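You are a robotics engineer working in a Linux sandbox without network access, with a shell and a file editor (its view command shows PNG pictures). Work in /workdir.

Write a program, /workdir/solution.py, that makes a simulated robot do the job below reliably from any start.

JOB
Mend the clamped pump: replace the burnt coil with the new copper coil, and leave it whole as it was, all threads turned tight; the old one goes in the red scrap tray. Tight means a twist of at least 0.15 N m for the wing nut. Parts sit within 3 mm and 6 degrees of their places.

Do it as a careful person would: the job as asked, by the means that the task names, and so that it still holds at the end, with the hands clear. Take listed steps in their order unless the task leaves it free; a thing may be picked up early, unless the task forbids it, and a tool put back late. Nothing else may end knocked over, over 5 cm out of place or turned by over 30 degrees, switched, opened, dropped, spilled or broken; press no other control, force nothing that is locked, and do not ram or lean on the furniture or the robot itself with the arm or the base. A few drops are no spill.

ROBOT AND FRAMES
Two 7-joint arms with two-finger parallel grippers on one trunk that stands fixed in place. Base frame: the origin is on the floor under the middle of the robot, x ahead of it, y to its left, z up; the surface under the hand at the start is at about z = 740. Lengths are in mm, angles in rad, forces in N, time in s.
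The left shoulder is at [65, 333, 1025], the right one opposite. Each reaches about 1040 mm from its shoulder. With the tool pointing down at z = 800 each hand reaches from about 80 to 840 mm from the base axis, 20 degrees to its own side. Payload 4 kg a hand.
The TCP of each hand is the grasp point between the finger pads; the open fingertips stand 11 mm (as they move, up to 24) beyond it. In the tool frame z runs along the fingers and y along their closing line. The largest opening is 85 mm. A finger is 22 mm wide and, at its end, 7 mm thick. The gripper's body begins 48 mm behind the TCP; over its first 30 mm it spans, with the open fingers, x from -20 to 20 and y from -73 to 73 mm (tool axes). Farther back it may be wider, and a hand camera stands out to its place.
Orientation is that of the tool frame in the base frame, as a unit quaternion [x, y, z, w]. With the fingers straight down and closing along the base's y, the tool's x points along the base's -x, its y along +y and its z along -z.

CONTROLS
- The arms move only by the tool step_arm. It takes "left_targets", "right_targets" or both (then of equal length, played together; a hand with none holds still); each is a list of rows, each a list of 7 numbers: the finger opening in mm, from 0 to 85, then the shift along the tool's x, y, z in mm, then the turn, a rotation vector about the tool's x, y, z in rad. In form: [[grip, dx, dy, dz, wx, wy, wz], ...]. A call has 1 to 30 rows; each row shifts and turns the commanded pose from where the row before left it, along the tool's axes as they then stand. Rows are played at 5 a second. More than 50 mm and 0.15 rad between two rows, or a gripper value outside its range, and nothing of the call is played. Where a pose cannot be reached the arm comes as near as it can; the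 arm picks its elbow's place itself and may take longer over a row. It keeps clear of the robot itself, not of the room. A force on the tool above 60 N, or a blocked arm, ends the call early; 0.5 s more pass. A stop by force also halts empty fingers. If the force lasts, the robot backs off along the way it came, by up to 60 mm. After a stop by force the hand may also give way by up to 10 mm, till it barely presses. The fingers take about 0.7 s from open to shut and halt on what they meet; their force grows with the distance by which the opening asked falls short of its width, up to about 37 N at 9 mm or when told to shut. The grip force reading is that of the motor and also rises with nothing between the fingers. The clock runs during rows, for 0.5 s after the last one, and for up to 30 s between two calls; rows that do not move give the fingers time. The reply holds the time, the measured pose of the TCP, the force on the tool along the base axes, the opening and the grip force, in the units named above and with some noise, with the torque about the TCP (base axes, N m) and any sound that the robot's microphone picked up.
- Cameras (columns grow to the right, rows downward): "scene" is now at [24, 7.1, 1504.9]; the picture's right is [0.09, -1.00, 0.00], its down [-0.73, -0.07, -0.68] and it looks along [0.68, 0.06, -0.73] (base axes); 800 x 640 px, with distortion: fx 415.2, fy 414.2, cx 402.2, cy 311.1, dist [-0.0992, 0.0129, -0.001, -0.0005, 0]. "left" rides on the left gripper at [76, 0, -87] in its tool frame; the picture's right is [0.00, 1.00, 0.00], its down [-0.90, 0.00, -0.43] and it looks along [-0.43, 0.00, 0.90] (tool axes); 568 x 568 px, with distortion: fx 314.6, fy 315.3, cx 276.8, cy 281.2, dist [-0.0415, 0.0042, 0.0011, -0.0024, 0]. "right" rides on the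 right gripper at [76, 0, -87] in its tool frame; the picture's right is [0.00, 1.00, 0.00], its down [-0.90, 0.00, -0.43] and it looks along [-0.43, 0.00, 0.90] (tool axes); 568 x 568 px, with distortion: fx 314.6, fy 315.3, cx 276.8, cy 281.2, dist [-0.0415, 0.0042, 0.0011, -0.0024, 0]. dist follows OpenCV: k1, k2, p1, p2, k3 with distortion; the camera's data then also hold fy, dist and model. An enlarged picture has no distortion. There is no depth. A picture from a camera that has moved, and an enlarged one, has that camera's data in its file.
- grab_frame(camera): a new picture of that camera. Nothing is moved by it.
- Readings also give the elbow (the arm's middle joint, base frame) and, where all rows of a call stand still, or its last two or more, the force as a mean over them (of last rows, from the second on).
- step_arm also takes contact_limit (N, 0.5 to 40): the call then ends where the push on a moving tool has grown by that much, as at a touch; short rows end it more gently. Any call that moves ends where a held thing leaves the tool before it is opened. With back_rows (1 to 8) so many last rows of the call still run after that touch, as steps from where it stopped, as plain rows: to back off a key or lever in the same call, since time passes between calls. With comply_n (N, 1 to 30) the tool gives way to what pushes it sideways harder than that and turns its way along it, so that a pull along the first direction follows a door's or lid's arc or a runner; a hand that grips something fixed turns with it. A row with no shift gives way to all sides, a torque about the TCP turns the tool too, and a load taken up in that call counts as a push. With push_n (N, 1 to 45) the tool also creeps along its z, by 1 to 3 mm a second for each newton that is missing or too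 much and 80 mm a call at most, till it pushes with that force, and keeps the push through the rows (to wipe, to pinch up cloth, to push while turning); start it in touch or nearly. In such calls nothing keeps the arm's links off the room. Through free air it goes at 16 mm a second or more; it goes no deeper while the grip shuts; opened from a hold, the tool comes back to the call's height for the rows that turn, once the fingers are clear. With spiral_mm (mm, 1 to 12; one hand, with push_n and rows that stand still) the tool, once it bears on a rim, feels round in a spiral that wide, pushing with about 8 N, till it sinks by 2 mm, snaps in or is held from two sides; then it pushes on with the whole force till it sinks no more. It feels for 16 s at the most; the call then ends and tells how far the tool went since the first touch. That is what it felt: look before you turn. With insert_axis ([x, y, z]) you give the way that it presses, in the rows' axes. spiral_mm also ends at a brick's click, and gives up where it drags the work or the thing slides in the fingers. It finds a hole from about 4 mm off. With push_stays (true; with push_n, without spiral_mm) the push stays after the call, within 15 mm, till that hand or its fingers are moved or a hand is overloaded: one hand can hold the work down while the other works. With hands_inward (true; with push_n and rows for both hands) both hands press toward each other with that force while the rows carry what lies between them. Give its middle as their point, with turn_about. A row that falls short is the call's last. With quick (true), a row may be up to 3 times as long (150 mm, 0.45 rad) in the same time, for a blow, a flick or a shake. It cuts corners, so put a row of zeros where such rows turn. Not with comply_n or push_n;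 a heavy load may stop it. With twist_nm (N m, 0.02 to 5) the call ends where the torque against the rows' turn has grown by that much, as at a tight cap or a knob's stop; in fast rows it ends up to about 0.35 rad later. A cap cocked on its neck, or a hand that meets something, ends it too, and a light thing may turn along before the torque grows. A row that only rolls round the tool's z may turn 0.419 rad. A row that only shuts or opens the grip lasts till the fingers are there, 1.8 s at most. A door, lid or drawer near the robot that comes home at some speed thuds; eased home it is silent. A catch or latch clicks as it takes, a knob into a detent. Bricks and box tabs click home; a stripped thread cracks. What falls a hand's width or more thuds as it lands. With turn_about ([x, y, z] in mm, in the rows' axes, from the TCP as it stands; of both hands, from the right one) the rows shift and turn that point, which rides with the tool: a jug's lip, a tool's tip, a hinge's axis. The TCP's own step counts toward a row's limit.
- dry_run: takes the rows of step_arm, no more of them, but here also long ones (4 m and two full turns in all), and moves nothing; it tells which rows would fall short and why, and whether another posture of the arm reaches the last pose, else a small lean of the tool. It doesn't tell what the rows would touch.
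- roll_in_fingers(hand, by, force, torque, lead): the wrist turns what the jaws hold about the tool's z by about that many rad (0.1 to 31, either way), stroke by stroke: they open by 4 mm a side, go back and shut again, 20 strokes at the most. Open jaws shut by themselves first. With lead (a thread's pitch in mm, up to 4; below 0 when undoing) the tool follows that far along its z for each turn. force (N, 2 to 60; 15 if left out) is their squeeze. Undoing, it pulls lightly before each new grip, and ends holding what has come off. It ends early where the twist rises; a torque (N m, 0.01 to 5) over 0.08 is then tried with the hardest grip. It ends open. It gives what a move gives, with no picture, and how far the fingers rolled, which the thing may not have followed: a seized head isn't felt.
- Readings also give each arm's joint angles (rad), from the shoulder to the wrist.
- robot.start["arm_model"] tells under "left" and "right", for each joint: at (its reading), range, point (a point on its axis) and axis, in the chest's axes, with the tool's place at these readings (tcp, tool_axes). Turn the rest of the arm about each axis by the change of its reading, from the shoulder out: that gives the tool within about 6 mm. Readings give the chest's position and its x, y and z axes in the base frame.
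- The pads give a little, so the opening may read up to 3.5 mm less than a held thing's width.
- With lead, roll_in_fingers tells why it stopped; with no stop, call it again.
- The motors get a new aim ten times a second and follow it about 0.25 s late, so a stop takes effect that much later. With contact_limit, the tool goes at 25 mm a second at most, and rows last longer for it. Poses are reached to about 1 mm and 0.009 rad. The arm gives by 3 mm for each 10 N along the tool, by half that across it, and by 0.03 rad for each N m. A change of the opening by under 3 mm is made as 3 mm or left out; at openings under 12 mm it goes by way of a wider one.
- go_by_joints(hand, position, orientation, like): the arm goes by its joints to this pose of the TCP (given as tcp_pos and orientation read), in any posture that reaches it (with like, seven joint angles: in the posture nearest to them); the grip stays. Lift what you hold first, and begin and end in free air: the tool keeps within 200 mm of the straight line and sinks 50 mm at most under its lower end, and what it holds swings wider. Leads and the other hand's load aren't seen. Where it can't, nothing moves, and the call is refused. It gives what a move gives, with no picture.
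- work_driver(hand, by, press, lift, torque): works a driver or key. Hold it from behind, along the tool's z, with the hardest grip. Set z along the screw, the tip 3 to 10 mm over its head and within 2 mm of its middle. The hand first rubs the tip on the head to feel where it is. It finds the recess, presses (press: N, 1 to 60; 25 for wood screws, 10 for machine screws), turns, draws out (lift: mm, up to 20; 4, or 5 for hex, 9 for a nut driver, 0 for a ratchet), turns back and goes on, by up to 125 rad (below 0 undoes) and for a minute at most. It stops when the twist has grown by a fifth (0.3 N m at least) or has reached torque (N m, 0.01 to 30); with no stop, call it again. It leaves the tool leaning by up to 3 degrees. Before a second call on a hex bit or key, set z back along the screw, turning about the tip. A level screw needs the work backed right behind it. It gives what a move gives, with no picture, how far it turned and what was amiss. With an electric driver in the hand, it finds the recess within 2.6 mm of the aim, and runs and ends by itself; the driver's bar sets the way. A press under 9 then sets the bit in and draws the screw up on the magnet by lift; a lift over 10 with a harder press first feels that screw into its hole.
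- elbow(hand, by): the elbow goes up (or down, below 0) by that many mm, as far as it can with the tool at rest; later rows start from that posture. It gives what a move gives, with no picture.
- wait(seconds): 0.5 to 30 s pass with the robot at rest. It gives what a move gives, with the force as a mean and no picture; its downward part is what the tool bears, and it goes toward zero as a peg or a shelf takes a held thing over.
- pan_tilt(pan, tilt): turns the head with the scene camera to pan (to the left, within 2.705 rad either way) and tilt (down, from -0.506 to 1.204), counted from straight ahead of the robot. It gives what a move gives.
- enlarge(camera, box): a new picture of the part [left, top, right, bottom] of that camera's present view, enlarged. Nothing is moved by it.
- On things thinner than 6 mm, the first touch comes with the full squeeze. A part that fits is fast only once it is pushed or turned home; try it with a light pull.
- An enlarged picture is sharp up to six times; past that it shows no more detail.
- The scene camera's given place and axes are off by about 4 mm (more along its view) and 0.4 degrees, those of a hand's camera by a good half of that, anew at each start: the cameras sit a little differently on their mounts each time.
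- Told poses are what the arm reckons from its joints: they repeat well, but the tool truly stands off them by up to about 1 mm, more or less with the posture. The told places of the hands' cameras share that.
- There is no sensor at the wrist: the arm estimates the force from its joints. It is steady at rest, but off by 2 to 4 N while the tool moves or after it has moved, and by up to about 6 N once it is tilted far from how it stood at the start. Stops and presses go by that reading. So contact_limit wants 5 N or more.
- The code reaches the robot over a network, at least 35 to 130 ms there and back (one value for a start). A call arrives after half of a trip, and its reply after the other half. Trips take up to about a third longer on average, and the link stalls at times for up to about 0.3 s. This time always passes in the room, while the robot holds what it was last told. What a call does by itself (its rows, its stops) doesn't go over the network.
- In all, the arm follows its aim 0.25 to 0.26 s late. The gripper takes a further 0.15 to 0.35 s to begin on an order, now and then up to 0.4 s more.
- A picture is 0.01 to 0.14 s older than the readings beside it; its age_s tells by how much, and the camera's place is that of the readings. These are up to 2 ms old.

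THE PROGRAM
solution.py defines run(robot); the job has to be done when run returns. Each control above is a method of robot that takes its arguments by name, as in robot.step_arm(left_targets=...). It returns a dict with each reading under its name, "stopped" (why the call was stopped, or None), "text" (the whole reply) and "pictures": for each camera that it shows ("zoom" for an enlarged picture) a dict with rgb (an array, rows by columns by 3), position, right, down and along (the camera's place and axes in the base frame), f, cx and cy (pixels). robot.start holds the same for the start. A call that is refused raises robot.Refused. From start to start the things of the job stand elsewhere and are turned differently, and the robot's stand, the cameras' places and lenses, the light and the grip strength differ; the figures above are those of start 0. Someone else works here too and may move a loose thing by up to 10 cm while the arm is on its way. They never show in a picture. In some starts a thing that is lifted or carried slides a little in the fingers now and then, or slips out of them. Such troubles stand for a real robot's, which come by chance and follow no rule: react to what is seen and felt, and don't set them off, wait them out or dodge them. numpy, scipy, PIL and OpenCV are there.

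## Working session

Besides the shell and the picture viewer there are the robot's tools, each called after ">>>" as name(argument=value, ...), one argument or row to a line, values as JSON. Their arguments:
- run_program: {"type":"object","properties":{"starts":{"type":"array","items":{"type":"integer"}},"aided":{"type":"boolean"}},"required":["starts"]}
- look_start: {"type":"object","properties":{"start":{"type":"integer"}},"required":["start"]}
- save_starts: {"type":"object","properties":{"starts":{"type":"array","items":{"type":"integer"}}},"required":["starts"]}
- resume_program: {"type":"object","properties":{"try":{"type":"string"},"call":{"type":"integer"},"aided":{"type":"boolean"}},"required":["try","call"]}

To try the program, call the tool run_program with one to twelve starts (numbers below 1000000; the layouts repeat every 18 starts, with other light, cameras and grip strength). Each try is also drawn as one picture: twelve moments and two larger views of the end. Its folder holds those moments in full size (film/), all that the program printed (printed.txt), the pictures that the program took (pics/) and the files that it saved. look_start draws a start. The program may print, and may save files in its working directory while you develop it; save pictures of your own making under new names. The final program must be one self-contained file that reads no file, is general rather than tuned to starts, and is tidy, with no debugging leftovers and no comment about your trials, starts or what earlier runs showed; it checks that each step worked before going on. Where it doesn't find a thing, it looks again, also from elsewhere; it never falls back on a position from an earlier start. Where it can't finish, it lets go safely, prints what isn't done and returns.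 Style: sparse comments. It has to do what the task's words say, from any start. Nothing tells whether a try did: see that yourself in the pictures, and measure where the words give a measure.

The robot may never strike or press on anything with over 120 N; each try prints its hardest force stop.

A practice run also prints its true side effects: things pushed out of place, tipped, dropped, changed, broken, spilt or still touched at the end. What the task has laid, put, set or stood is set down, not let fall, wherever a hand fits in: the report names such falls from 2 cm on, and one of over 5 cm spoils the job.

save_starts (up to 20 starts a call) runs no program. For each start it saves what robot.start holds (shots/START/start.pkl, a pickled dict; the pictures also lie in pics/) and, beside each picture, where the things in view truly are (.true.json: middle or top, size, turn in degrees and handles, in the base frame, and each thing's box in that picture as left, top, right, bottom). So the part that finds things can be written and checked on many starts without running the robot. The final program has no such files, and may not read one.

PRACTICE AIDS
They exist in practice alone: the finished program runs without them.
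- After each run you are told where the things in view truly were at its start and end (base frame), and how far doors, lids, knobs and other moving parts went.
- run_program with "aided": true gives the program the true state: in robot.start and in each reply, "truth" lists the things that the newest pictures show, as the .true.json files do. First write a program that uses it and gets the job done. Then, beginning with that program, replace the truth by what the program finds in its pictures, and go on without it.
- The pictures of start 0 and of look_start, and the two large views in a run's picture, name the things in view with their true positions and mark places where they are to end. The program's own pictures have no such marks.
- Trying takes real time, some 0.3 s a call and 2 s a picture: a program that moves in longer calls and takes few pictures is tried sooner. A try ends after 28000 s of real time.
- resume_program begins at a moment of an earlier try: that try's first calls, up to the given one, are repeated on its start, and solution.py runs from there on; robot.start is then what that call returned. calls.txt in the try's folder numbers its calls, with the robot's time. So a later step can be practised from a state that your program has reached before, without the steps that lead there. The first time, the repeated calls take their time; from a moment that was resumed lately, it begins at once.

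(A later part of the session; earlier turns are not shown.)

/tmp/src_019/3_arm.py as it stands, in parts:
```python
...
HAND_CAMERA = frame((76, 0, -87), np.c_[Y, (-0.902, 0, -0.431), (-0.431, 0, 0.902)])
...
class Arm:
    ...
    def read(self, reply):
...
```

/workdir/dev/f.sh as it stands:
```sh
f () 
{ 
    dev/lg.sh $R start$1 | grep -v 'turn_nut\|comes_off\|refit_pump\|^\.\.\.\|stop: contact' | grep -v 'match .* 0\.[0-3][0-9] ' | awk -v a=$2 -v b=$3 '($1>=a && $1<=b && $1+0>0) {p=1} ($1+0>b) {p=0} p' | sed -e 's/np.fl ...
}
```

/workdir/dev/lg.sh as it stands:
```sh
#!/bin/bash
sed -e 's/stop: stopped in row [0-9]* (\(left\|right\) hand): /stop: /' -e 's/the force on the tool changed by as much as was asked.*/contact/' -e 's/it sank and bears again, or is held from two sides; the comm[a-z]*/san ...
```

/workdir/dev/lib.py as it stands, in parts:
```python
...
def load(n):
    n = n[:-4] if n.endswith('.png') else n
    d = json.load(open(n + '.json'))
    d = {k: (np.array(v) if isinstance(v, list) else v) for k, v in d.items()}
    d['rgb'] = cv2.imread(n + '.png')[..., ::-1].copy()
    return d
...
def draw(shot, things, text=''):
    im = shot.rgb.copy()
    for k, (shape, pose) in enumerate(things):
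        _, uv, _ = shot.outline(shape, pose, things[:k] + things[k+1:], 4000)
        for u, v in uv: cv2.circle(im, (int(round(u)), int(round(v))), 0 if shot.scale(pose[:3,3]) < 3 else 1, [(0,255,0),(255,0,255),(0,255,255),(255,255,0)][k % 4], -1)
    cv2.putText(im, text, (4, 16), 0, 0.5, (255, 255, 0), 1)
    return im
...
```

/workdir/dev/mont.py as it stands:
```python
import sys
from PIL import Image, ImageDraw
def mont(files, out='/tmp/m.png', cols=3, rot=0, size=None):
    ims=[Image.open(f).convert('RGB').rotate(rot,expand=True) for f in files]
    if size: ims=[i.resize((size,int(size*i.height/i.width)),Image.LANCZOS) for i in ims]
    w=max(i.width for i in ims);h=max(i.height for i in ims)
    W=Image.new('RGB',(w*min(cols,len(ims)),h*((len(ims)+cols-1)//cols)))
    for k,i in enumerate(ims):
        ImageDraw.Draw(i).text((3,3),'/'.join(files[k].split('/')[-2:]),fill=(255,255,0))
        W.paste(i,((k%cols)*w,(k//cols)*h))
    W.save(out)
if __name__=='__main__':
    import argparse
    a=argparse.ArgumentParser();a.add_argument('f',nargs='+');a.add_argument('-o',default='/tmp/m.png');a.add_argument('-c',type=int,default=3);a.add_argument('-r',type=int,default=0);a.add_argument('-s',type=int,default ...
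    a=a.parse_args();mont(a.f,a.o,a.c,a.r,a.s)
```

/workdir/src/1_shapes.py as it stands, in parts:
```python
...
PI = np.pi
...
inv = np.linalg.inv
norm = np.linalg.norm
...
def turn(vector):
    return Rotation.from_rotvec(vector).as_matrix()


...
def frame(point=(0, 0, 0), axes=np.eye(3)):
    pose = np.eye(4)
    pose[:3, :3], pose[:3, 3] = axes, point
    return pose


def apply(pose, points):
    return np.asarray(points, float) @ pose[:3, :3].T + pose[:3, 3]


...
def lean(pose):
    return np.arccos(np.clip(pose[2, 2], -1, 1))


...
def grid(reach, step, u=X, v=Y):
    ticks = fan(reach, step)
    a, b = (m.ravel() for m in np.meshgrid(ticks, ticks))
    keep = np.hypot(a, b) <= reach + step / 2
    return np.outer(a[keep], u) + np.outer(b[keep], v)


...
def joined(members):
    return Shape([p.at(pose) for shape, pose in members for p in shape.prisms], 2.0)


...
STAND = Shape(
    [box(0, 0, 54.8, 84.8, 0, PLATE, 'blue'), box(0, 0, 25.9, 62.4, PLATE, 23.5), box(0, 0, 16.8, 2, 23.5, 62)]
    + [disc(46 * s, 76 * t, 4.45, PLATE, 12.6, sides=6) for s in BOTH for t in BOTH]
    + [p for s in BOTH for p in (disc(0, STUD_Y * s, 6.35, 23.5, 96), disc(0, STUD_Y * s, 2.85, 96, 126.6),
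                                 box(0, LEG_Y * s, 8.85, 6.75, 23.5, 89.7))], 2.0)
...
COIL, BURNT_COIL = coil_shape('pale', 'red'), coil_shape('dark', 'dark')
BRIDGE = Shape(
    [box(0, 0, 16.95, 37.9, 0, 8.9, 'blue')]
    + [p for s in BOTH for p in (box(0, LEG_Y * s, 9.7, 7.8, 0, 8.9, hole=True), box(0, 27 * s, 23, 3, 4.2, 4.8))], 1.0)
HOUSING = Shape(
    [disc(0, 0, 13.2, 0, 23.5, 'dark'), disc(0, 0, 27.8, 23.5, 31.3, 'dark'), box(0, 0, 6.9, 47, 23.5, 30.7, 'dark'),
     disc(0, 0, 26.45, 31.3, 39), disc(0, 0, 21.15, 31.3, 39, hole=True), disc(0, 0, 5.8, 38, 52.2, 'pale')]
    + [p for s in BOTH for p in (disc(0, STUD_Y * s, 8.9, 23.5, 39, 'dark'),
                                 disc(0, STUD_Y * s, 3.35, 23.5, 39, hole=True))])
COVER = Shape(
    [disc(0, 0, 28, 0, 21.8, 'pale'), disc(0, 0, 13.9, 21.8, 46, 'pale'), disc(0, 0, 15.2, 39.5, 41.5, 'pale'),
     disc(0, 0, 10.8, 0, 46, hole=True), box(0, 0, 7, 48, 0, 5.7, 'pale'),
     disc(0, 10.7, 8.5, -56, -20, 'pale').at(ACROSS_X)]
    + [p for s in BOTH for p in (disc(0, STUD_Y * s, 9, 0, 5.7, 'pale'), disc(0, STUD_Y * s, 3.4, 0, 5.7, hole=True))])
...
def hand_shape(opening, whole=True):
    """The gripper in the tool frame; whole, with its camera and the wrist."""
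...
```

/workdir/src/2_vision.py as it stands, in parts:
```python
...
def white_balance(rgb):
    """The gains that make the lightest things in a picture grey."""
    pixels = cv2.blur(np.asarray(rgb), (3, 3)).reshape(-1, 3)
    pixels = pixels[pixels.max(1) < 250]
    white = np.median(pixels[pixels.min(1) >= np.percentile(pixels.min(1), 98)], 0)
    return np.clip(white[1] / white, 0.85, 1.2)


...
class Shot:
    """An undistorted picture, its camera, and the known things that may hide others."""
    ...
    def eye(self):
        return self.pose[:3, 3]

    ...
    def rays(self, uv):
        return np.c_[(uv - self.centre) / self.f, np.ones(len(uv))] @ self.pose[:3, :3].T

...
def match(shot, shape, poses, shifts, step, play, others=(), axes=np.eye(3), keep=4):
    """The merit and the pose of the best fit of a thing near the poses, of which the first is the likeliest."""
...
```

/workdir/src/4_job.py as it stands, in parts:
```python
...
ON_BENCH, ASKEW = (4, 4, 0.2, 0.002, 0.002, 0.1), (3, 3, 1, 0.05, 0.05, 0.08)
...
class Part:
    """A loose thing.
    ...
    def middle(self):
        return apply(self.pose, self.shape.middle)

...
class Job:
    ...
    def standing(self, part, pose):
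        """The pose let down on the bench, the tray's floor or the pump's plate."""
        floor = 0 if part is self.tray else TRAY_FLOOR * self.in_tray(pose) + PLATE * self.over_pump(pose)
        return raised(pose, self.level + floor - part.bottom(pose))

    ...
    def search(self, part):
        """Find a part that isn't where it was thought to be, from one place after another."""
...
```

```bash
cd /workdir/runs; python3 ../dev/mont.py 020_start20/v0291.jpg 020_start20/v0293.jpg 020_start20/v0294.jpg 020_start26/v0288.jpg 020_start26/v0289.jpg 020_start26/v0293.jpg $(ls 020_start22/v028[01].jpg | tail -1) $(ls 020_start22/v026[2-6].jpg | tail -1) -c 4 -s 450 -o /tmp/m.png; R=020; cd ..; source dev/f.sh; f 22 118 216 | head -70
```

```text
118 stop: ['heard: thud'] 
118 TRUE SLIDE right wing nut [100.8 -0.5 69. ] tilt 0 foot 858.0
120 DROP right wing nut from [-61.5 -26.1 188.3] rest [-67.3 -33.6 5.5] foot -5 tilt 120 went 9
Trying again: the right wing nut slipped out of the fingers.
121 search right wing nut
127 match NUT 0.69 (tint 0.91) [604.8 73.2 750.8] y-42.7 l120.2
127 search right wing nut -> bench [604.8 73.2 750.8] y137.3 l120.2 TRUE [600.0, 67.0] foot 735.0 y137.0 t120
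127 deliver left wing nut bench
127 plan left wing nut -> 2 128 ('left', 'w', 3.2, 'tool', ([ 0., 0., -1.]), ([1., 0., 0.]))
127 take left left wing nut
131 match NUT 0.86 (tint 0.97) [667.1 153.4 858.3] y0.9 l0.1
131 look left left wing nut -> True [667.1 153.4 858.3] y0.9 l0.1 TRUE [668.0, 153.0] foot 858.0 y0.0 t0
131 unscrew left left wing nut
135 shut_on left left wing nut -> 3.2 [667.1 152.9 894.1] j [-0.1 1.1 -1.1 0.9 0.9 1.5 2.4] TRUE [668.0, 153.0] foot 858.0 y1.0 t0
141 shut_on left left wing nut -> 3.2 [667.9 152.3 894.3] j [-0.1 1.1 -1.1 0.9 0.9 1.5 1. ] TRUE [668.0, 153.0] foot 859.0 y261.0 t0
147 shut_on left left wing nut -> 3.2 [667.6 151.9 894.5] j [-0. 1.1 -1. 0.9 0.8 1.5 1. ] TRUE [668.0, 153.0] foot 859.0 y81.0 t0
154 shut_on left left wing nut -> 3.2 [668.1 152.9 895.2] j [-0.1 1.1 -1.1 0.9 0.9 1.5 1. ] TRUE [668.0, 153.0] foot 860.0 y261.0 t0
159 shut_on left left wing nut -> 3.2 [668. 152.2 896. ] j [-0. 1.1 -0.9 0.9 0.8 1.5 1.1] TRUE [668.0, 153.0] foot 860.0 y81.0 t0
165 shut_on left left wing nut -> 3.2 [667.9 152.6 896.6] j [-0. 1.1 -1. 0.9 0.8 1.5 1.1] TRUE [668.0, 153.0] foot 861.0 y261.0 t0
172 shut_on left left wing nut -> 3.2 [668.2 153.8 897.3] j [-0. 1.1 -1. 0.9 0.8 1.5 1.1] TRUE [668.0, 153.0] foot 861.0 y81.0 t0
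179 shut_on left left wing nut -> 3.2 [668.1 153.5 897.8] j [-0. 1.1 -1. 0.9 0.8 1.5 1. ] TRUE [668.0, 153.0] foot 862.0 y262.0 t0
187 shut_on left left wing nut -> 3.2 [668.1 152.9 897.6] j [-0. 1.1 -1. 0.9 0.8 1.5 1. ] TRUE [668.0, 153.0] foot 862.0 y81.0 t0
194 shut_on left left wing nut -> 3.2 [668.1 153.6 899. ] j [-0. 1.1 -0.9 0.9 0.8 1.5 1.1] TRUE [668.0, 153.0] foot 863.0 y261.0 t0
201 shut_on left left wing nut -> 3.2 [668.2 153.1 899.5] j [-0. 1.1 -1. 0.9 0.8 1.5 1.1] TRUE [668.0, 153.0] foot 863.0 y81.0 t0
209 shut_on left left wing nut -> 3.2 [668.4 153.4 900.1] j [-0. 1.1 -1. 0.9 0.8 1.5 1.1] TRUE [668.0, 153.0] foot 864.0 y261.0 t0
212 set_down left bench
215 stop: ['heard: thud'] 
215 TRUE SLIDE left wing nut [ 0.6 0.9 187.8] tilt 0 foot 740.0
```

View /tmp/m.png

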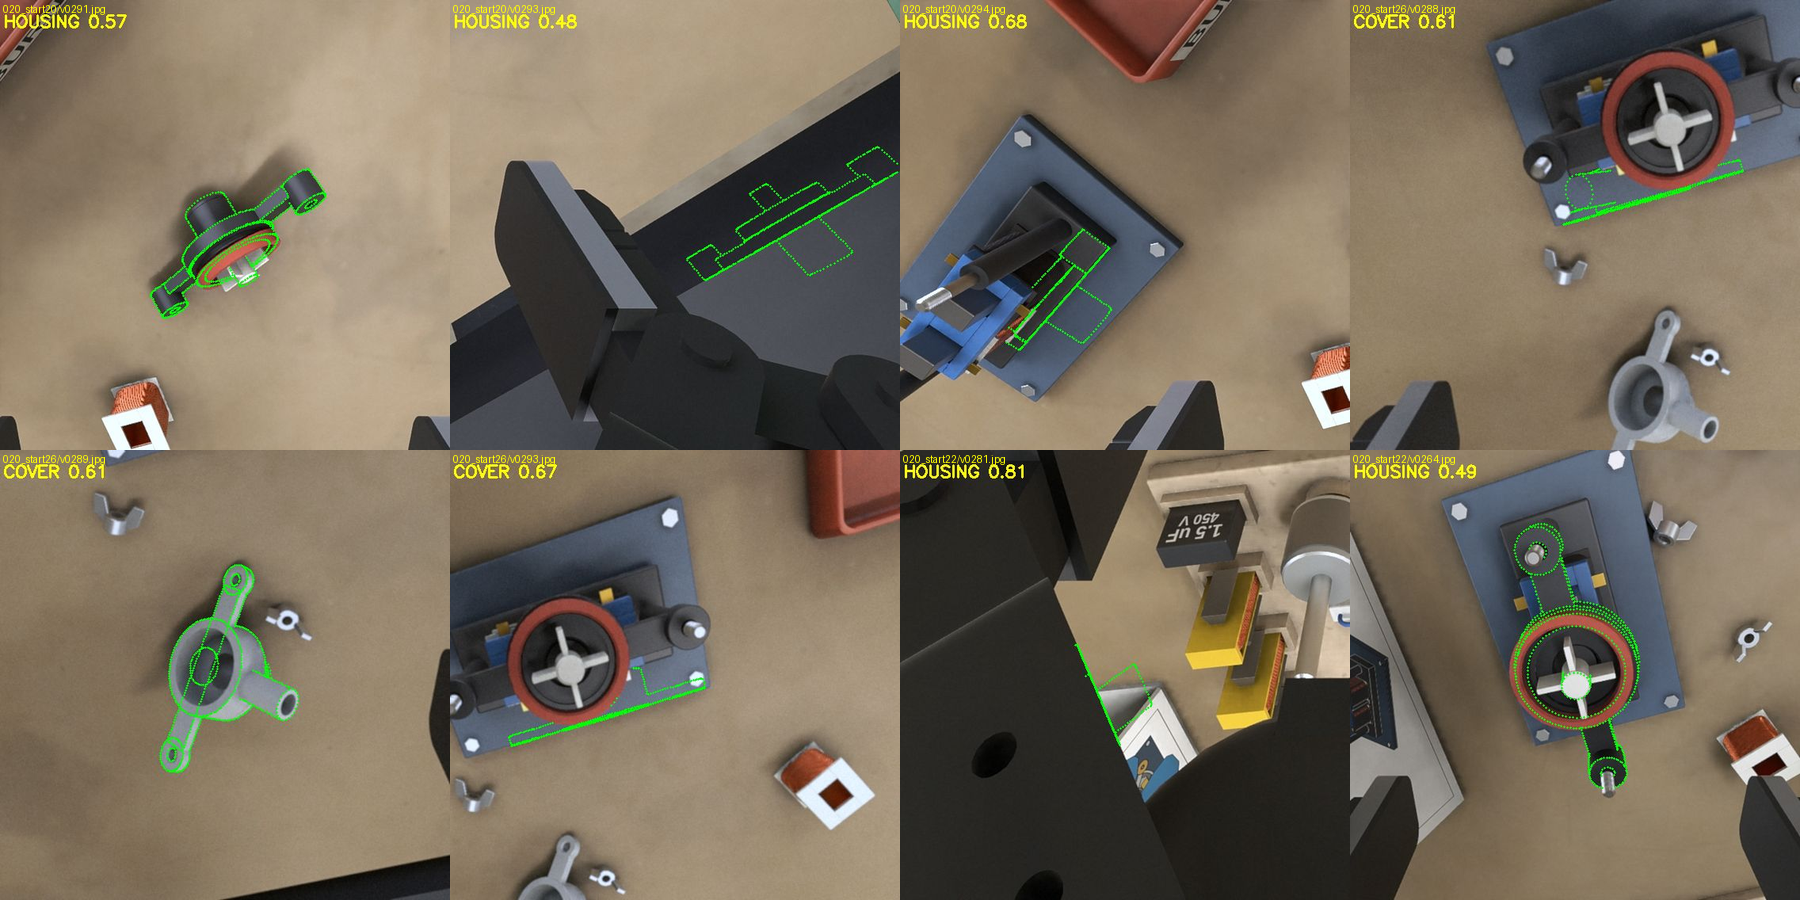

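```bash
cd /workdir/runs/020_start20; ls pics | sed -n '1,12p'; ls pics | wc -l; sed -n '284,296p' calls.txt | cut -c1-200; grep -n 'calibrate' printed.txt | cut -c1-200; cat pics/$(ls pics | grep json | sed -n 20p) | head -c 900; du -sh /workdir/runs; df -h /workdir | tail -1
```

```text
000_left.json
000_left.png
000_right.json
000_right.png
000_scene.json
000_scene.png
005_zoom.json
005_zoom.png
006_zoom.json
006_zoom.png
007_zoom.json
007_zoom.png
544
284 523.6 s grab_frame
285 523.7 s grab_frame
286 525.9 s step_arm
287 527.5 s step_arm
288 528.2 s step_arm
289 530.0 s step_arm
290 530.1 s enlarge
291 530.7 s enlarge
292 537.1 s enlarge
293 543.4 s enlarge
294 549.8 s enlarge
295 557.8 s step_arm
296 559.8 s step_arm
13:  25   44.8    calibrate left -> [667.9  99.1 741.1] y-0.1 l0.0 [-0.9  1.  -1.2] [-0.1  1.9 -0.5]
535: 577 1151.2      calibrate right -> [669.1  99.4 740.2] y0.3 l0.0 [ 0.8 -0.9  3.3] [4.1 4.7 0.8]
{"position": [744.1, 151.2, 1051.2], "right": [-0.0042, -1.0, 0.0023], "down": [-0.9025, 0.0047, 0.4307], "along": [-0.4307, -0.0003, -0.9026], "f": 619.9, "cx": 151.2, "cy": 385.0, "age_s": 0.05}1.9G	/workdir/runs
/dev/vda        252G  3.5G   78G   5% /
```

```bash
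cd /workdir; cat > /tmp/hunts.py <<'E'
import re, glob, pickle, json, numpy as np
out = []
NAMES = {'right wing nut': 'nut', 'left wing nut': 'nut', 'cover': 'cover', 'rotor housing': 'housing', 'terminal bridge': 'bridge', 'burnt coil': 'burnt', 'new coil': 'coil'}
num = r'[-\d.]+'
for d in sorted(glob.glob('/workdir/runs/020_*')):
    mounts, pump, cur, side, seated = {}, None, None, 'left', {'cover', 'housing', 'bridge', 'burnt'}
    bad = False
    for line in open(d + '/printed.txt'):
        m = re.search(r'calibrate (\w+) -> \[(.*?)\] y(\S+) l\S+ \[(.*?)\] \[(.*?)\]', line)
        if m: mounts[m[1]] = [np.array(m[k].split(), float) for k in (4, 5)]; pump = (np.array(m[2].split(), float), float(m[3]))
        m = re.search(r'\d +(?:take|set_down|insert|start_thread) (left|right)', line)
        if m: side = m[1]
        m = re.search(r'deliver (.*) (bench|tray|seat)', line)
        if m:
            k = NAMES[m[1]]
            if m[2] != 'seat': seated.discard(k)
            else: seated |= set(['burnt', 'bridge', 'housing', 'cover'][:['coil', 'bridge', 'housing', 'cover', 'nut'].index(k)])
        m = re.match(r' *(\d+) +\S+ +search ([a-z ]+)$', line.rstrip())
        if m and m[2] in NAMES and pump: cur = dict(run=d, kind=NAMES[m[2]], pump=pump, mounts=dict(mounts), seated=set(seated), shots=[], first=int(m[1])); skip = False
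        if cur and 'hunt_on_pump' in line: skip = True
        m = re.match(r' *(\d+) +\S+ +match (\w+) (\S+) .*?\[(.*?)\]', line)
        if m and cur and m[2] != 'PUMP':
            if skip: skip = False; cur['on_pump'] = int(m[1])
            elif int(m[1]) not in cur['shots']: cur['shots'].append(int(m[1]))
        m = re.search(r'search .* -> (\w+) \[(.*?)\].*TRUE \[(.*?)\] foot (\S+) y(\S+) t(\S+)', line)
        if m and cur:
            cur['true'] = np.array(m[3].split(','), float); cur['tilt'] = float(m[6]); cur['foot'] = float(m[4]); cur['found'] = np.array(m[2].split(), float)
            if not bad: out.append(cur)
            bad |= np.linalg.norm(cur['found'][:2] - cur['true']) > 40
            cur = None
pickle.dump(out, open('/tmp/hunts.pkl', 'wb'))
print(len(out), sum(len(c['shots']) for c in out))
for c in out: print(c['run'][-7:], c['first'], c['kind'], c['tilt'], c['foot'], len(c['shots']), c.get('on_pump'), np.linalg.norm(c['found'][:2] - c['true']).round())
E
python3 /tmp/hunts.py | column -c 200
```

```text
bash: column: command not found
Exception ignored on flushing sys.stdout:
BrokenPipeError: [Errno 32] Broken pipe
```

```bash
cd /workdir; python3 /tmp/hunts.py | paste - - - | cut -c1-200; cat dev/sub.py
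```

```text
46 175	start19 130 nut 0.0 740.0 1 None 1.0	start19 231 nut 0.0 740.0 1 None 2.0
start19 253 cover 0.0 740.0 1 None 15.0	start19 288 bridge 164.0 738.0 1 292 3.0	start19 317 burnt 0.0 744.0 6 None 1.0
start19 342 burnt 0.0 744.0 7 None 1.0	start19 374 burnt 0.0 744.0 7 None 1.0	start19 425 coil 90.0 740.0 1 None 19.0
start19 445 coil 90.0 740.0 1 None 18.0	start20 222 nut 120.0 735.0 14 228 8.0	start20 264 cover 0.0 740.0 1 None 14.0
start20 286 housing 57.0 714.0 4 None 213.0	start22 121 nut 120.0 735.0 1 None 8.0	start22 218 nut 0.0 740.0 1 None 2.0
start22 260 housing 0.0 813.0 13 264 495.0	start23 228 nut 0.0 740.0 1 None 0.0	start23 269 housing 57.0 714.0 1 None 17.0
start23 290 bridge 0.0 740.0 1 None 0.0	start23 310 burnt 0.0 764.0 0 315 0.0	start23 377 bridge 0.0 740.0 1 None 0.0
start23 463 housing 0.0 740.0 1 None 1.0	start23 487 housing 0.0 740.0 1 None 0.0	start23 555 nut 120.0 735.0 1 559 8.0
start23 579 nut 120.0 735.0 1 None 8.0	start23 605 nut 120.0 735.0 1 None 8.0	start25 240 cover 0.0 740.0 1 None 15.0
start25 325 coil 0.0 740.0 2 None 1.0	start25 386 housing 0.0 740.0 1 None 1.0	start25 404 housing 57.0 714.0 61 408 354.0
start26 117 nut 0.0 864.0 0 123 2.0	start26 255 nut 120.0 735.0 1 261 9.0	start26 281 cover 120.0 703.0 6 285 157.0
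start30 132 nut 0.0 740.0 1 None 2.0	start30 275 cover 0.0 740.0 1 None 14.0	start30 341 burnt 0.0 764.0 0 345 1.0
start30 363 burnt 0.0 764.0 0 367 1.0	start30 384 burnt 0.0 764.0 0 389 1.0	start30 455 bridge 0.0 740.0 1 None 1.0
start30 541 housing 0.0 740.0 1 None 1.0	start30 560 housing 0.0 740.0 1 None 1.0	start30 628 nut 120.0 735.0 4 632 9.0
start30 651 nut 90.0 735.0 1 None 10.0	start34 119 nut 0.0 864.0 0 125 0.0	start34 160 nut 0.0 750.0 6 164 2.0
start34 267 nut 0.0 740.0 1 None 1.0	start34 290 cover 6.0 740.0 17 None 387.0	
def sub(f,a,b):
    f='/workdir/src/'+{1:'1_shapes.py',2:'2_vision.py',3:'3_arm.py',4:'4_job.py'}[f] if isinstance(f,int) else f
    s=open(f).read(); assert s.count(a)==1,(s.count(a),a); open(f,'w').write(s.replace(a,b))
def cut(f,a,b,new):
    f='/workdir/src/'+{1:'1_shapes.py',2:'2_vision.py',3:'3_arm.py',4:'4_job.py'}[f] if isinstance(f,int) else f
    s=open(f).read(); assert s.count(a)==1,(s.count(a),a); i=s.index(a); j=s.index(b,i+1) if b else len(s); open(f,'w').write(s[:i]+new+s[j:])
```

```bash
cd /workdir; R=020; source dev/f.sh; f 19 280 300; f 23 268 272; f 23 395 465 | head -60; cd runs/020_start19; python3 ../../dev/mont.py pics/29[2-4]_zoom.png v029[2-4].jpg -c 3 -s 560 -o /tmp/m.png
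```

```text
280 match BRIDGE 0.86 (tint 0.94) [668.7 199.9 802.6] y-0.1 l0.0
280 look left terminal bridge -> True [668.7 199.9 802.6] y-0.1 l0.0 TRUE [668.0, 200.0] foot 802.0 y0.0 t0
287 shut_on left terminal bridge -> 33.9 [669. 199.8 828.6] j [ 0.3 0.9 0.2 1.1 -0.1 1.1 1.4] TRUE [669.0, 200.0] foot 802.0 y0.0 t0
288 stop: the held thing left the tool; the commanded pose is now the 
Trying again: the terminal bridge slipped out of the fingers.
288 search terminal bridge
289 hunt_on_pump left terminal bridge
295 match BRIDGE 0.80 (tint 0.85) [531.6 182.8 748. ] y115.1 l18.4
295 search terminal bridge -> bench [531.6 182.8 748. ] y-64.9 l18.4 TRUE [529.0, 181.0] foot 738.0 y116.0 t164
295 tell_coils
297 deliver burnt coil tray
297 plan burnt coil -> 20 108 ('left', 'w', 38, 'tool', ([ 0., 0., -1.]), ([-0., -1., 0.]))
297 take left burnt coil
268 DROP rotor housing from [-119.8 -118.8 156.3] rest [-148.5 -119.8 20.7] foot -26 tilt 57 went 29
Trying again: the rotor housing slipped out of the fingers.
269 search rotor housing
396 match BRIDGE 0.80 (tint 0.88) [618.5 -48.4 895.8] y0.0 l0.9
396 look_at_load right -> True slid [-0.5 -0.2 -0.1] [-0.2 -0.8 -0. ] [618.5 -48.4 895.8] y0.0 l0.9 TRUE [619.0, -50.0] foot 896.0 y0.0 t0
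403 lower right 6 -> gap 0.2 off [-0.3 -0.4] TRUE [618.0, -51.0] foot 802.0 y0.0 t1
405 let_go right seat -> Mz 0.04
407 match BRIDGE 0.86 (tint 0.97) [617.5 -50.3 802.3] y0.0 l0.0
407 look right terminal bridge -> True [617.5 -50.3 802.3] y0.0 l0.0 TRUE [618.0, -51.0] foot 802.0 y0.0 t0
407 deliver rotor housing seat
407 plan rotor housing -> 11 128 ('left', 'w', 56, 'tool', ([ 0.7, 0.4, -0.7]), ([-0.2, -0.8, -0.6]))
407 take left rotor housing
414 match PUMP 0.71 (tint 0.94) [616.4 -51.4 740. ] y0.1 l0.1
417 match PUMP 0.75 (tint 0.94) [618.1 -52.6 740.5] y0.0 l0.0
420 match PUMP 0.72 (tint 0.95) [619. -50.7 740.8] y0.1 l0.2
423 match PUMP 0.74 (tint 0.98) [618.4 -49.7 740.8] y0.1 l0.2
423 calibrate left -> [617.7 -51.3 740.4] y-0.1 l0.0 [0. 0.6 0.9] [-1.1 -3.1 1.3]
428 match HOUSING 0.69 (tint 0.89) [ 480. -157.9 750.8] y25.8 l57.8
428 look left rotor housing -> True [ 480. -157.9 750.8] y25.8 l57.8 TRUE [468.0, -168.0] foot 714.0 y33.0 t57
435 shut_on left rotor housing -> 54.1 [ 452.6 -180.3 775.9] j [ 1.2 1.3 -0.1 0.9 0.9 1.4 0.3] TRUE [468.0, -168.0] foot 714.0 y33.0 t57
436 set_down left bench
440 match HOUSING 0.72 (tint 0.94) [ 413.2 -253.1 779.4] y0.4 l0.3
440 look_at_load left -> True slid [-0.4 -0.9 1.3] [-0. 0.1 -0.6] [ 413.2 -253.1 779.4] y0.4 l0.3 TRUE [414.0, -252.0] foot 779.0 y0.0 t0
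442 lower left 5 -> gap -0.1 off [ 0.5 -0.6] TRUE [413.0, -252.0] foot 740.0 y-1.0 t0
444 let_go left bench -> Mz -0.30
445 match HOUSING 0.77 (tint 0.90) [ 412. -253.2 740.4] y-0.6 l0.0
445 look left rotor housing -> True [ 412. -253.2 740.4] y-0.6 l0.0 TRUE [413.0, -252.0] foot 740.0 y-1.0 t0
445 plan rotor housing -> 2 1 ('left', 'w', 56, 'tool', ([ 0., 0., -1.]), ([-0., -1., -0.]))
445 take left rotor housing
450 match HOUSING 0.79 (tint 0.90) [ 412. -253.2 740.3] y-0.8 l0.0
450 look left rotor housing -> True [ 412. -253.2 740.3] y-0.8 l0.0 TRUE [413.0, -252.0] foot 740.0 y-1.0 t0
456 shut_on left rotor housing -> 55.9 [ 412.2 -253.4 778.3] j [ 0.9 1.2 -0.4 0.7 0.4 1.3 0.4] TRUE [412.0, -252.0] foot 740.0 y-1.0 t0
457 insert left
460 stop: ['heard: thud'] 
460 TRUE SLIDE rotor housing [ -0. 3.8 156.1] tilt 0 foot 740.0
462 DROP rotor housing from [-153.7 -151.7 157.3] rest [-156.5 -149.8 19.6] foot 0 tilt 0 went 3
Trying again: the rotor housing slipped out of the fingers.
463 search rotor housingTraceback (most recent call last):
  File "/workdir/runs/020_start19/../../dev/mont.py", line 15, in <module>
    a=a.parse_args();mont(a.f,a.o,a.c,a.r,a.s)
                     ~~~~^^^^^^^^^^^^^^^^^^^^^
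  File "/workdir/runs/020_start19/../../dev/mont.py", line 4, in mont
    ims=[Image.open(f).convert('RGB').rotate(rot,expand=True) for f in files]
         ~~~~~~~~~~^^^
    fp = builtins.open(filename, "rb")
FileNotFoundError: [Errno 2] No such file or directory: 'pics/29[2-4]_zoom.png'
```

View /tmp/m.png

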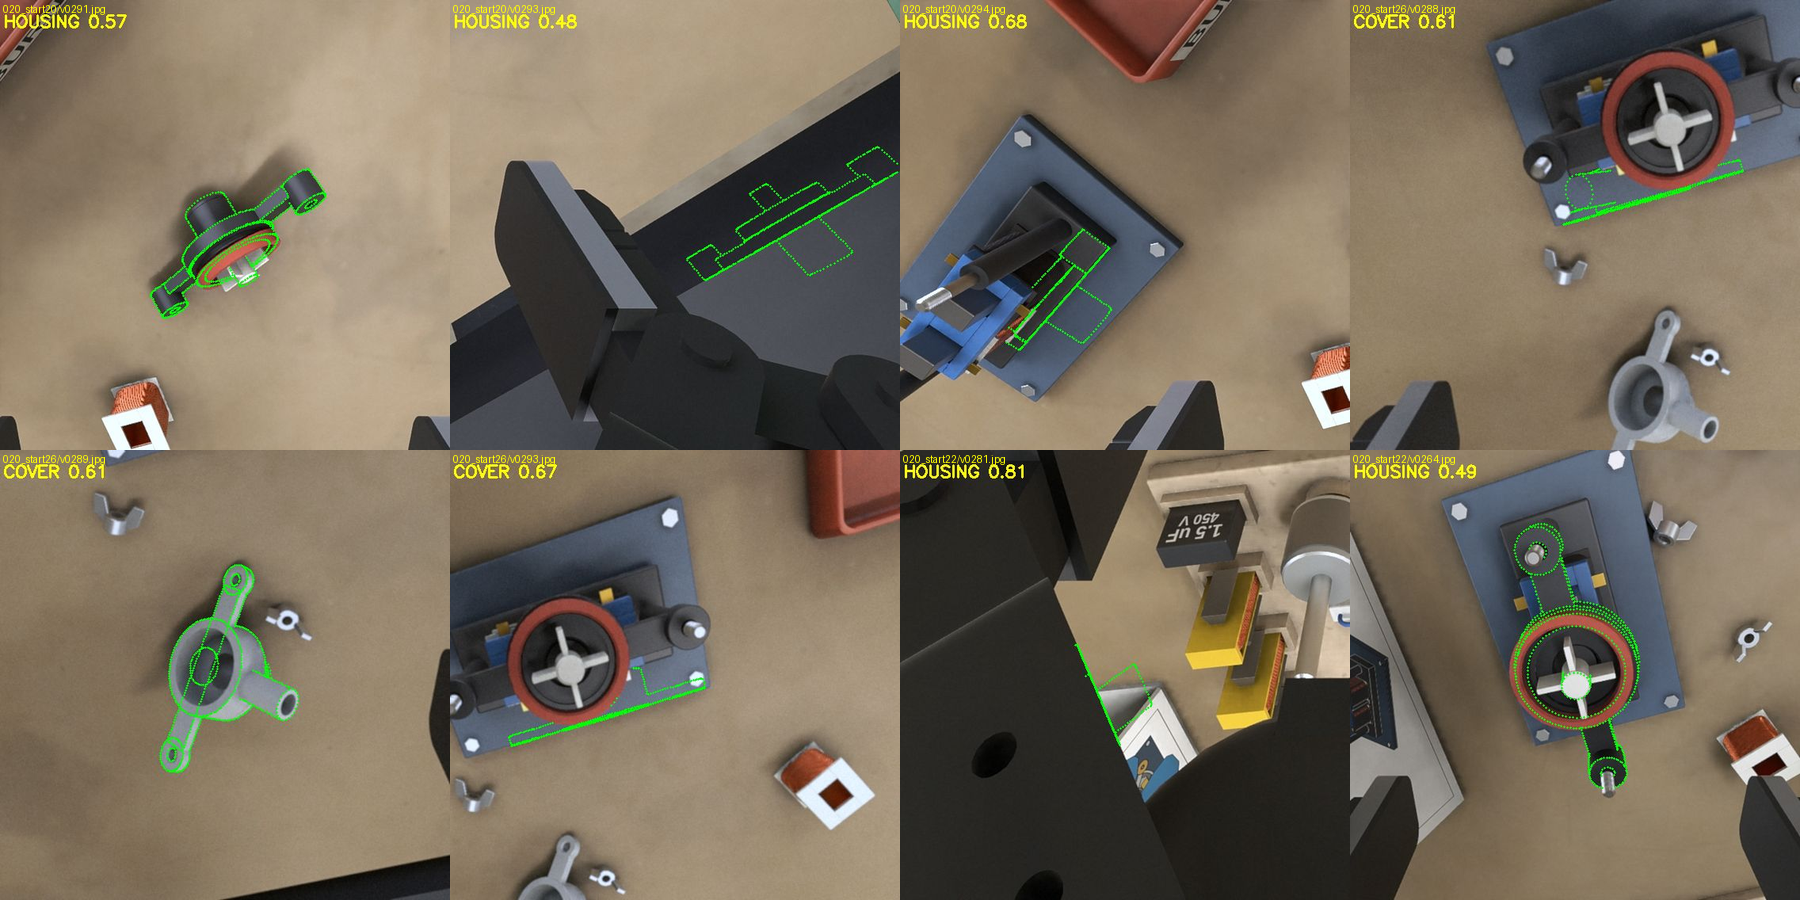

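```bash
cd /workdir/runs/020_start19; ls pics | grep '^2[89].*png' | tr '\n' ' '; ls v029* v028*| tr '\n' ' '; sed -n '286,297p' calls.txt; python3 ../../dev/mont.py $(ls pics/29*_zoom.png | head -4) v0295.jpg v0280.jpg -c 3 -s 560 -o /tmp/m.png
```

```text
291_left.png 292_scene.png 296_zoom.png 297_zoom.png v0280.jpg v0292.jpg v0295.jpg 286 481.3 s step_arm
287 482.7 s step_arm
288 486.7 s step_arm
289 488.5 s step_arm
290 489.5 s step_arm
291 489.6 s enlarge
292 489.8 s enlarge
293 494.9 s step_arm
294 495.1 s enlarge
295 495.5 s enlarge
296 498.8 s step_arm
297 498.9 s enlarge
```

View /tmp/m.png

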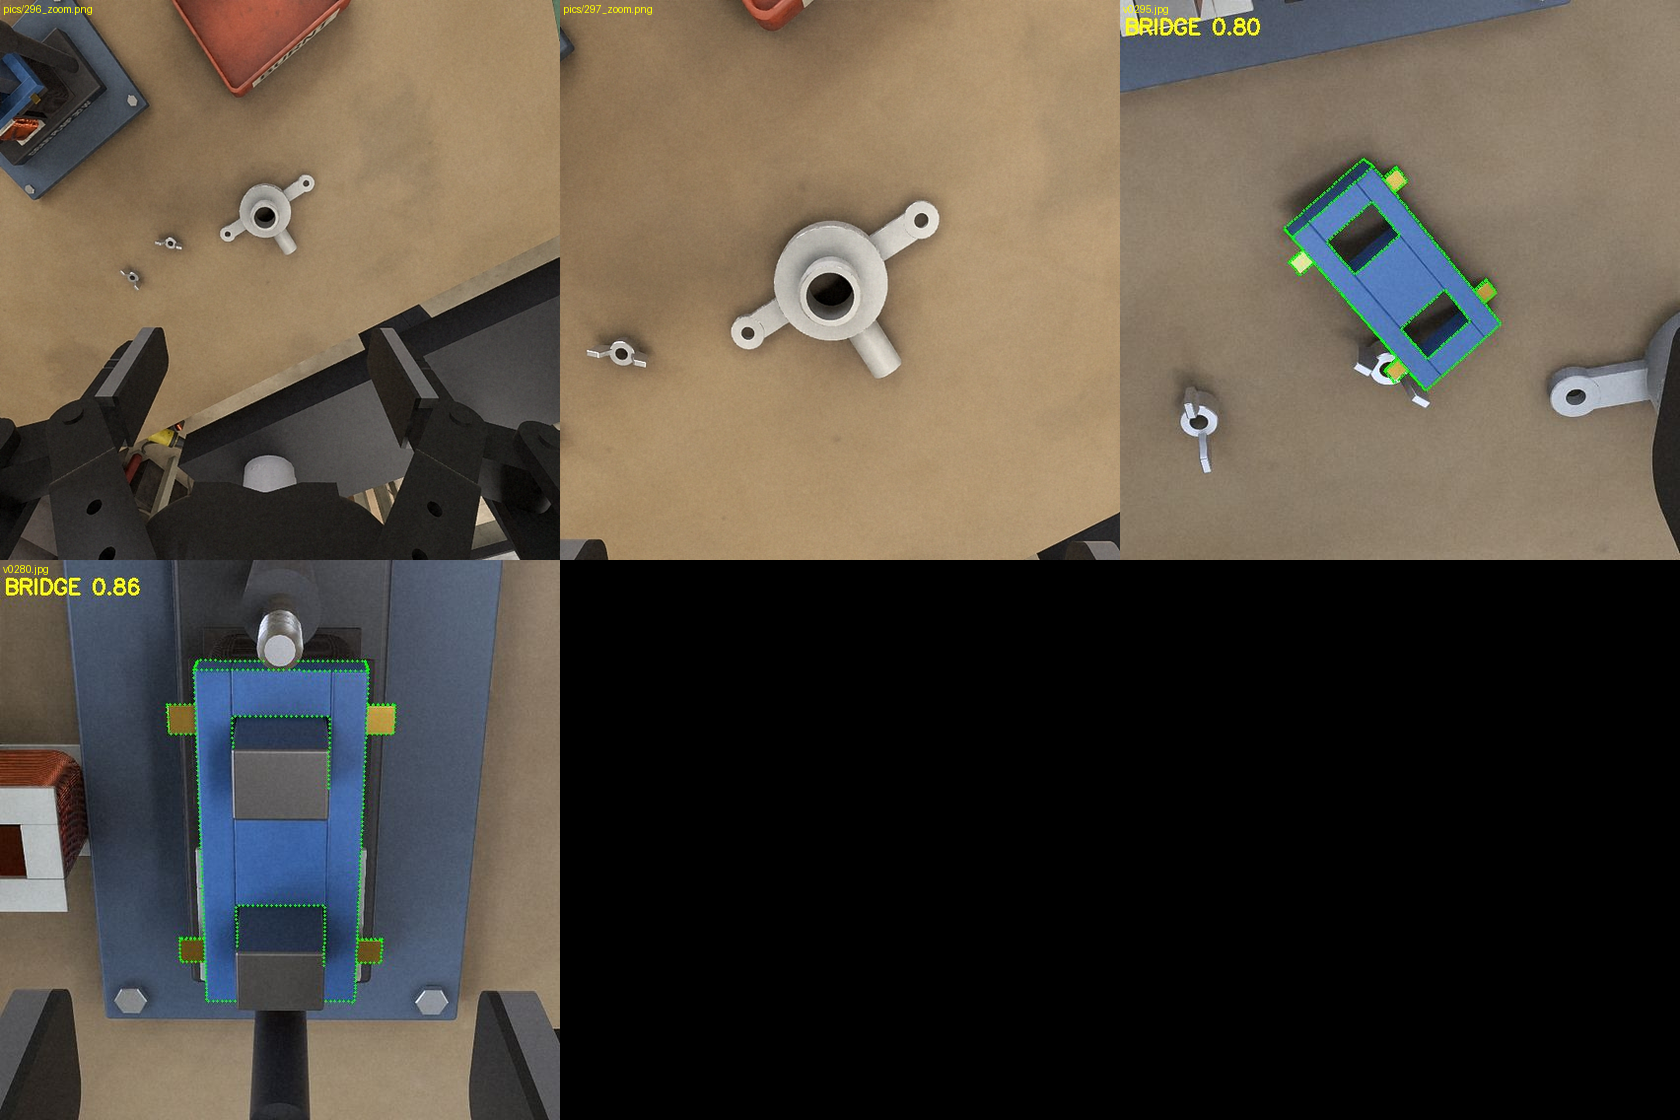

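```bash
cd /workdir; cat > dev/hunteval.py <<'E'
exec(open('/workdir/dev/lib.py').read())
import os, re
from multiprocessing import Pool
H = pickle.load(open('/tmp/hunts.pkl', 'rb'))
def zooms(run):
    calls = [int(l.split()[0]) for l in open(run + '/calls.txt') if 'enlarge' in l]
    files = sorted(glob.glob(run + '/pics/*_zoom.png'), key=lambda f: int(os.path.basename(f).split('_')[0]))
    return dict(zip(calls, files))
SEATS = dict(cover=(COVER, (0, 0, 112)), housing=(HOUSING, (0, 0, 73)), bridge=(BRIDGE, (0, 0, 62)), burnt=(BURNT_COIL, (0, -21, 24)))
def one(arg):
    c, call = arg
    f = zooms(c['run']).get(call)
    if not f: return None
    pic = load(f)
    start = load(c['run'] + '/pics/000_left')
    shot = Shot(pic, np.eye(4), white_balance(start['rgb']))
    tool = shot.told @ inv(HAND_CAMERA)
    shot.blockers = [(hand_shape(85, False), tool)]
    pump = frame(c['pump'][0], turn(Z * np.radians(c['pump'][1])))
    asm = joined([(STAND, np.eye(4)), (COIL, frame((0, 21, 24)))] + [(SEATS[k][0], frame(SEATS[k][1])) for k in c['seated']])
    job = Job.__new__(Job); job.pump = pump; job.level = 740.5; job.tray = Part('t', 'tray')
    part = Part('p', c['kind'])
    ray = shot.rays(shot.size[None] / 2)[0]; height = 740.5 + max(part.shape.middle[2], 10.5)
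    point = shot.eye + ray * (height - shot.eye[2]) / ray[2]
    if norm(point[:2] - c['true']) < 35 + part.shape.radius * 0.5: point[:2] = c['true'] + np.clip(point[:2] - c['true'], -15, 15)
    radius, step = part.shape.radius, max(1.5, part.shape.radius / 20)
    turns = np.arange(0, PI if part.kind.symmetric else 2 * PI, 2 * step / radius)
    res = []
    for play, sides in [(ON_BENCH, [np.eye(3)]), (ASKEW, part.kind.sides)]:
        angles = turns if play is ON_BENCH else np.arange(0, 2 * PI, turns[1])
        poses = [job.standing(part, frame(point, turn(Z * angle) @ side) @ frame(-part.shape.middle)) for angle in angles for side in sides]
        res.append(match(shot, part.shape, poses, grid(0.5 * radius + 15, step), step, play, [(asm, pump)], keep=8))
    m, p = max(res, key=rank)
    d = norm(apply(p, part.shape.middle)[:2] - c['true'])
    cv2.imwrite('/tmp/he/%s_%d.jpg' % (c['run'][-7:], call), draw(shot, [(part.shape, p)], '%s %.2f' % (c['kind'], m))[..., ::-1])
    return c['run'][-7:], call, c['kind'], c['tilt'], m, np.degrees(lean(p)), d
if __name__ == '__main__':
    os.makedirs('/tmp/he', exist_ok=True)
    work = [(c, s) for c in H for s in c['shots'][:9] if c['foot'] not in (744, 764)]
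    with Pool(2) as pool: R = [r for r in pool.map(one, work, 1) if r]
    pickle.dump(R, open('/tmp/he/%s.pkl' % sys.argv[1], 'wb'))
    ok = lambda r: r[6] < 25 and min(abs(r[5] - r[3]), abs(180 - r[5] - r[3]) if r[2] == 'bridge' else 99) < 12
    print('TRUE', *['%s/%d %s t%d %.2f;' % (r[0][5:], r[1], r[2], r[3], r[4]) for r in sorted(R, key=lambda r: r[4]) if ok(r)])
    print('FALSE', *['%s/%d %s t%d %.2f l%d d%d;' % (r[0][5:], r[1], r[2], r[3], r[4], r[5], r[6]) for r in sorted(R, key=lambda r: -r[4]) if not ok(r)][:30])
E
export OMP_NUM_THREADS=1 OPENBLAS_NUM_THREADS=1; time python3 dev/hunteval.py old
```

```text
TRUE 22/277 housing t0 0.22; 22/269 housing t0 0.30; 22/268 housing t0 0.33; 34/303 cover t6 0.36; 25/411 housing t57 0.47; 25/421 housing t57 0.51; 20/291 housing t57 0.55; 34/294 cover t6 0.56; 26/289 cover t120 0.60; 25/244 cover t0 0.63; 23/273 housing t57 0.65; 30/638 nut t120 0.66; 26/264 nut t120 0.69; 22/127 nut t120 0.70; 23/585 nut t120 0.71; 34/172 nut t0 0.71; 23/610 nut t120 0.71; 25/390 housing t0 0.72; 30/656 nut t90 0.72; 23/562 nut t120 0.73; 30/136 nut t0 0.74; 25/330 coil t0 0.75; 19/235 nut t0 0.75; 30/283 cover t0 0.76; 30/564 housing t0 0.77; 22/224 nut t0 0.77; 23/382 bridge t0 0.78; 34/167 nut t0 0.78; 30/545 housing t0 0.79; 23/234 nut t0 0.79; 34/273 nut t0 0.79; 23/294 bridge t0 0.79; 23/491 housing t0 0.80; 20/268 cover t0 0.80; 19/135 nut t0 0.82; 19/449 coil t90 0.82; 19/295 bridge t164 0.82; 19/257 cover t0 0.82; 23/471 housing t0 0.84; 19/429 coil t90 0.89; 30/459 bridge t0 0.92;
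FALSE 20/235 nut t120 0.81 l0 d124; 30/636 nut t120 0.73 l101 d77; 26/293 cover t120 0.67 l107 d180; 25/414 housing t57 0.57 l85 d187; 34/304 cover t6 0.49 l89 d464; 26/288 cover t120 0.48 l108 d170; 20/234 nut t120 0.43 l111 d315; 20/293 housing t57 0.41 l89 d278; 25/413 housing t57 0.39 l91 d189; 34/170 nut t0 0.39 l65 d217; 25/417 housing t57 0.38 l80 d321; 34/300 cover t6 0.38 l90 d371; 25/420 housing t57 0.37 l89 d166; 20/237 nut t120 0.37 l126 d414; 34/169 nut t0 0.36 l65 d196; 20/233 nut t120 0.35 l90 d346; 20/236 nut t120 0.35 l63 d251; 26/292 cover t120 0.34 l87 d201; 34/168 nut t0 0.34 l0 d47; 26/291 cover t120 0.33 l114 d263; 34/299 cover t6 0.31 l31 d469; 22/276 housing t0 0.29 l87 d188; 25/412 housing t57 0.28 l145 d168; 22/271 housing t0 0.28 l92 d58; 22/267 housing t0 0.23 l142 d212; 20/294 housing t57 0.22 l59 d178; 25/329 coil t0 0.21 l90 d221; 22/270 housing t0 0.20 l46 d263; 34/298 cover t6 0.20 l89 d335; 34/296 cover t6 0.18 l119 d122;
real	4m1.257s
user	7m46.952s
sys	0m0.422s
```

```bash
cd /tmp/he; python3 /workdir/dev/mont.py start25_411.jpg start25_421.jpg start20_291.jpg start23_273.jpg start34_294.jpg start34_303.jpg start30_636.jpg start25_414.jpg -c 4 -s 480 -o /tmp/m.png
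```

```text
(no output)
```

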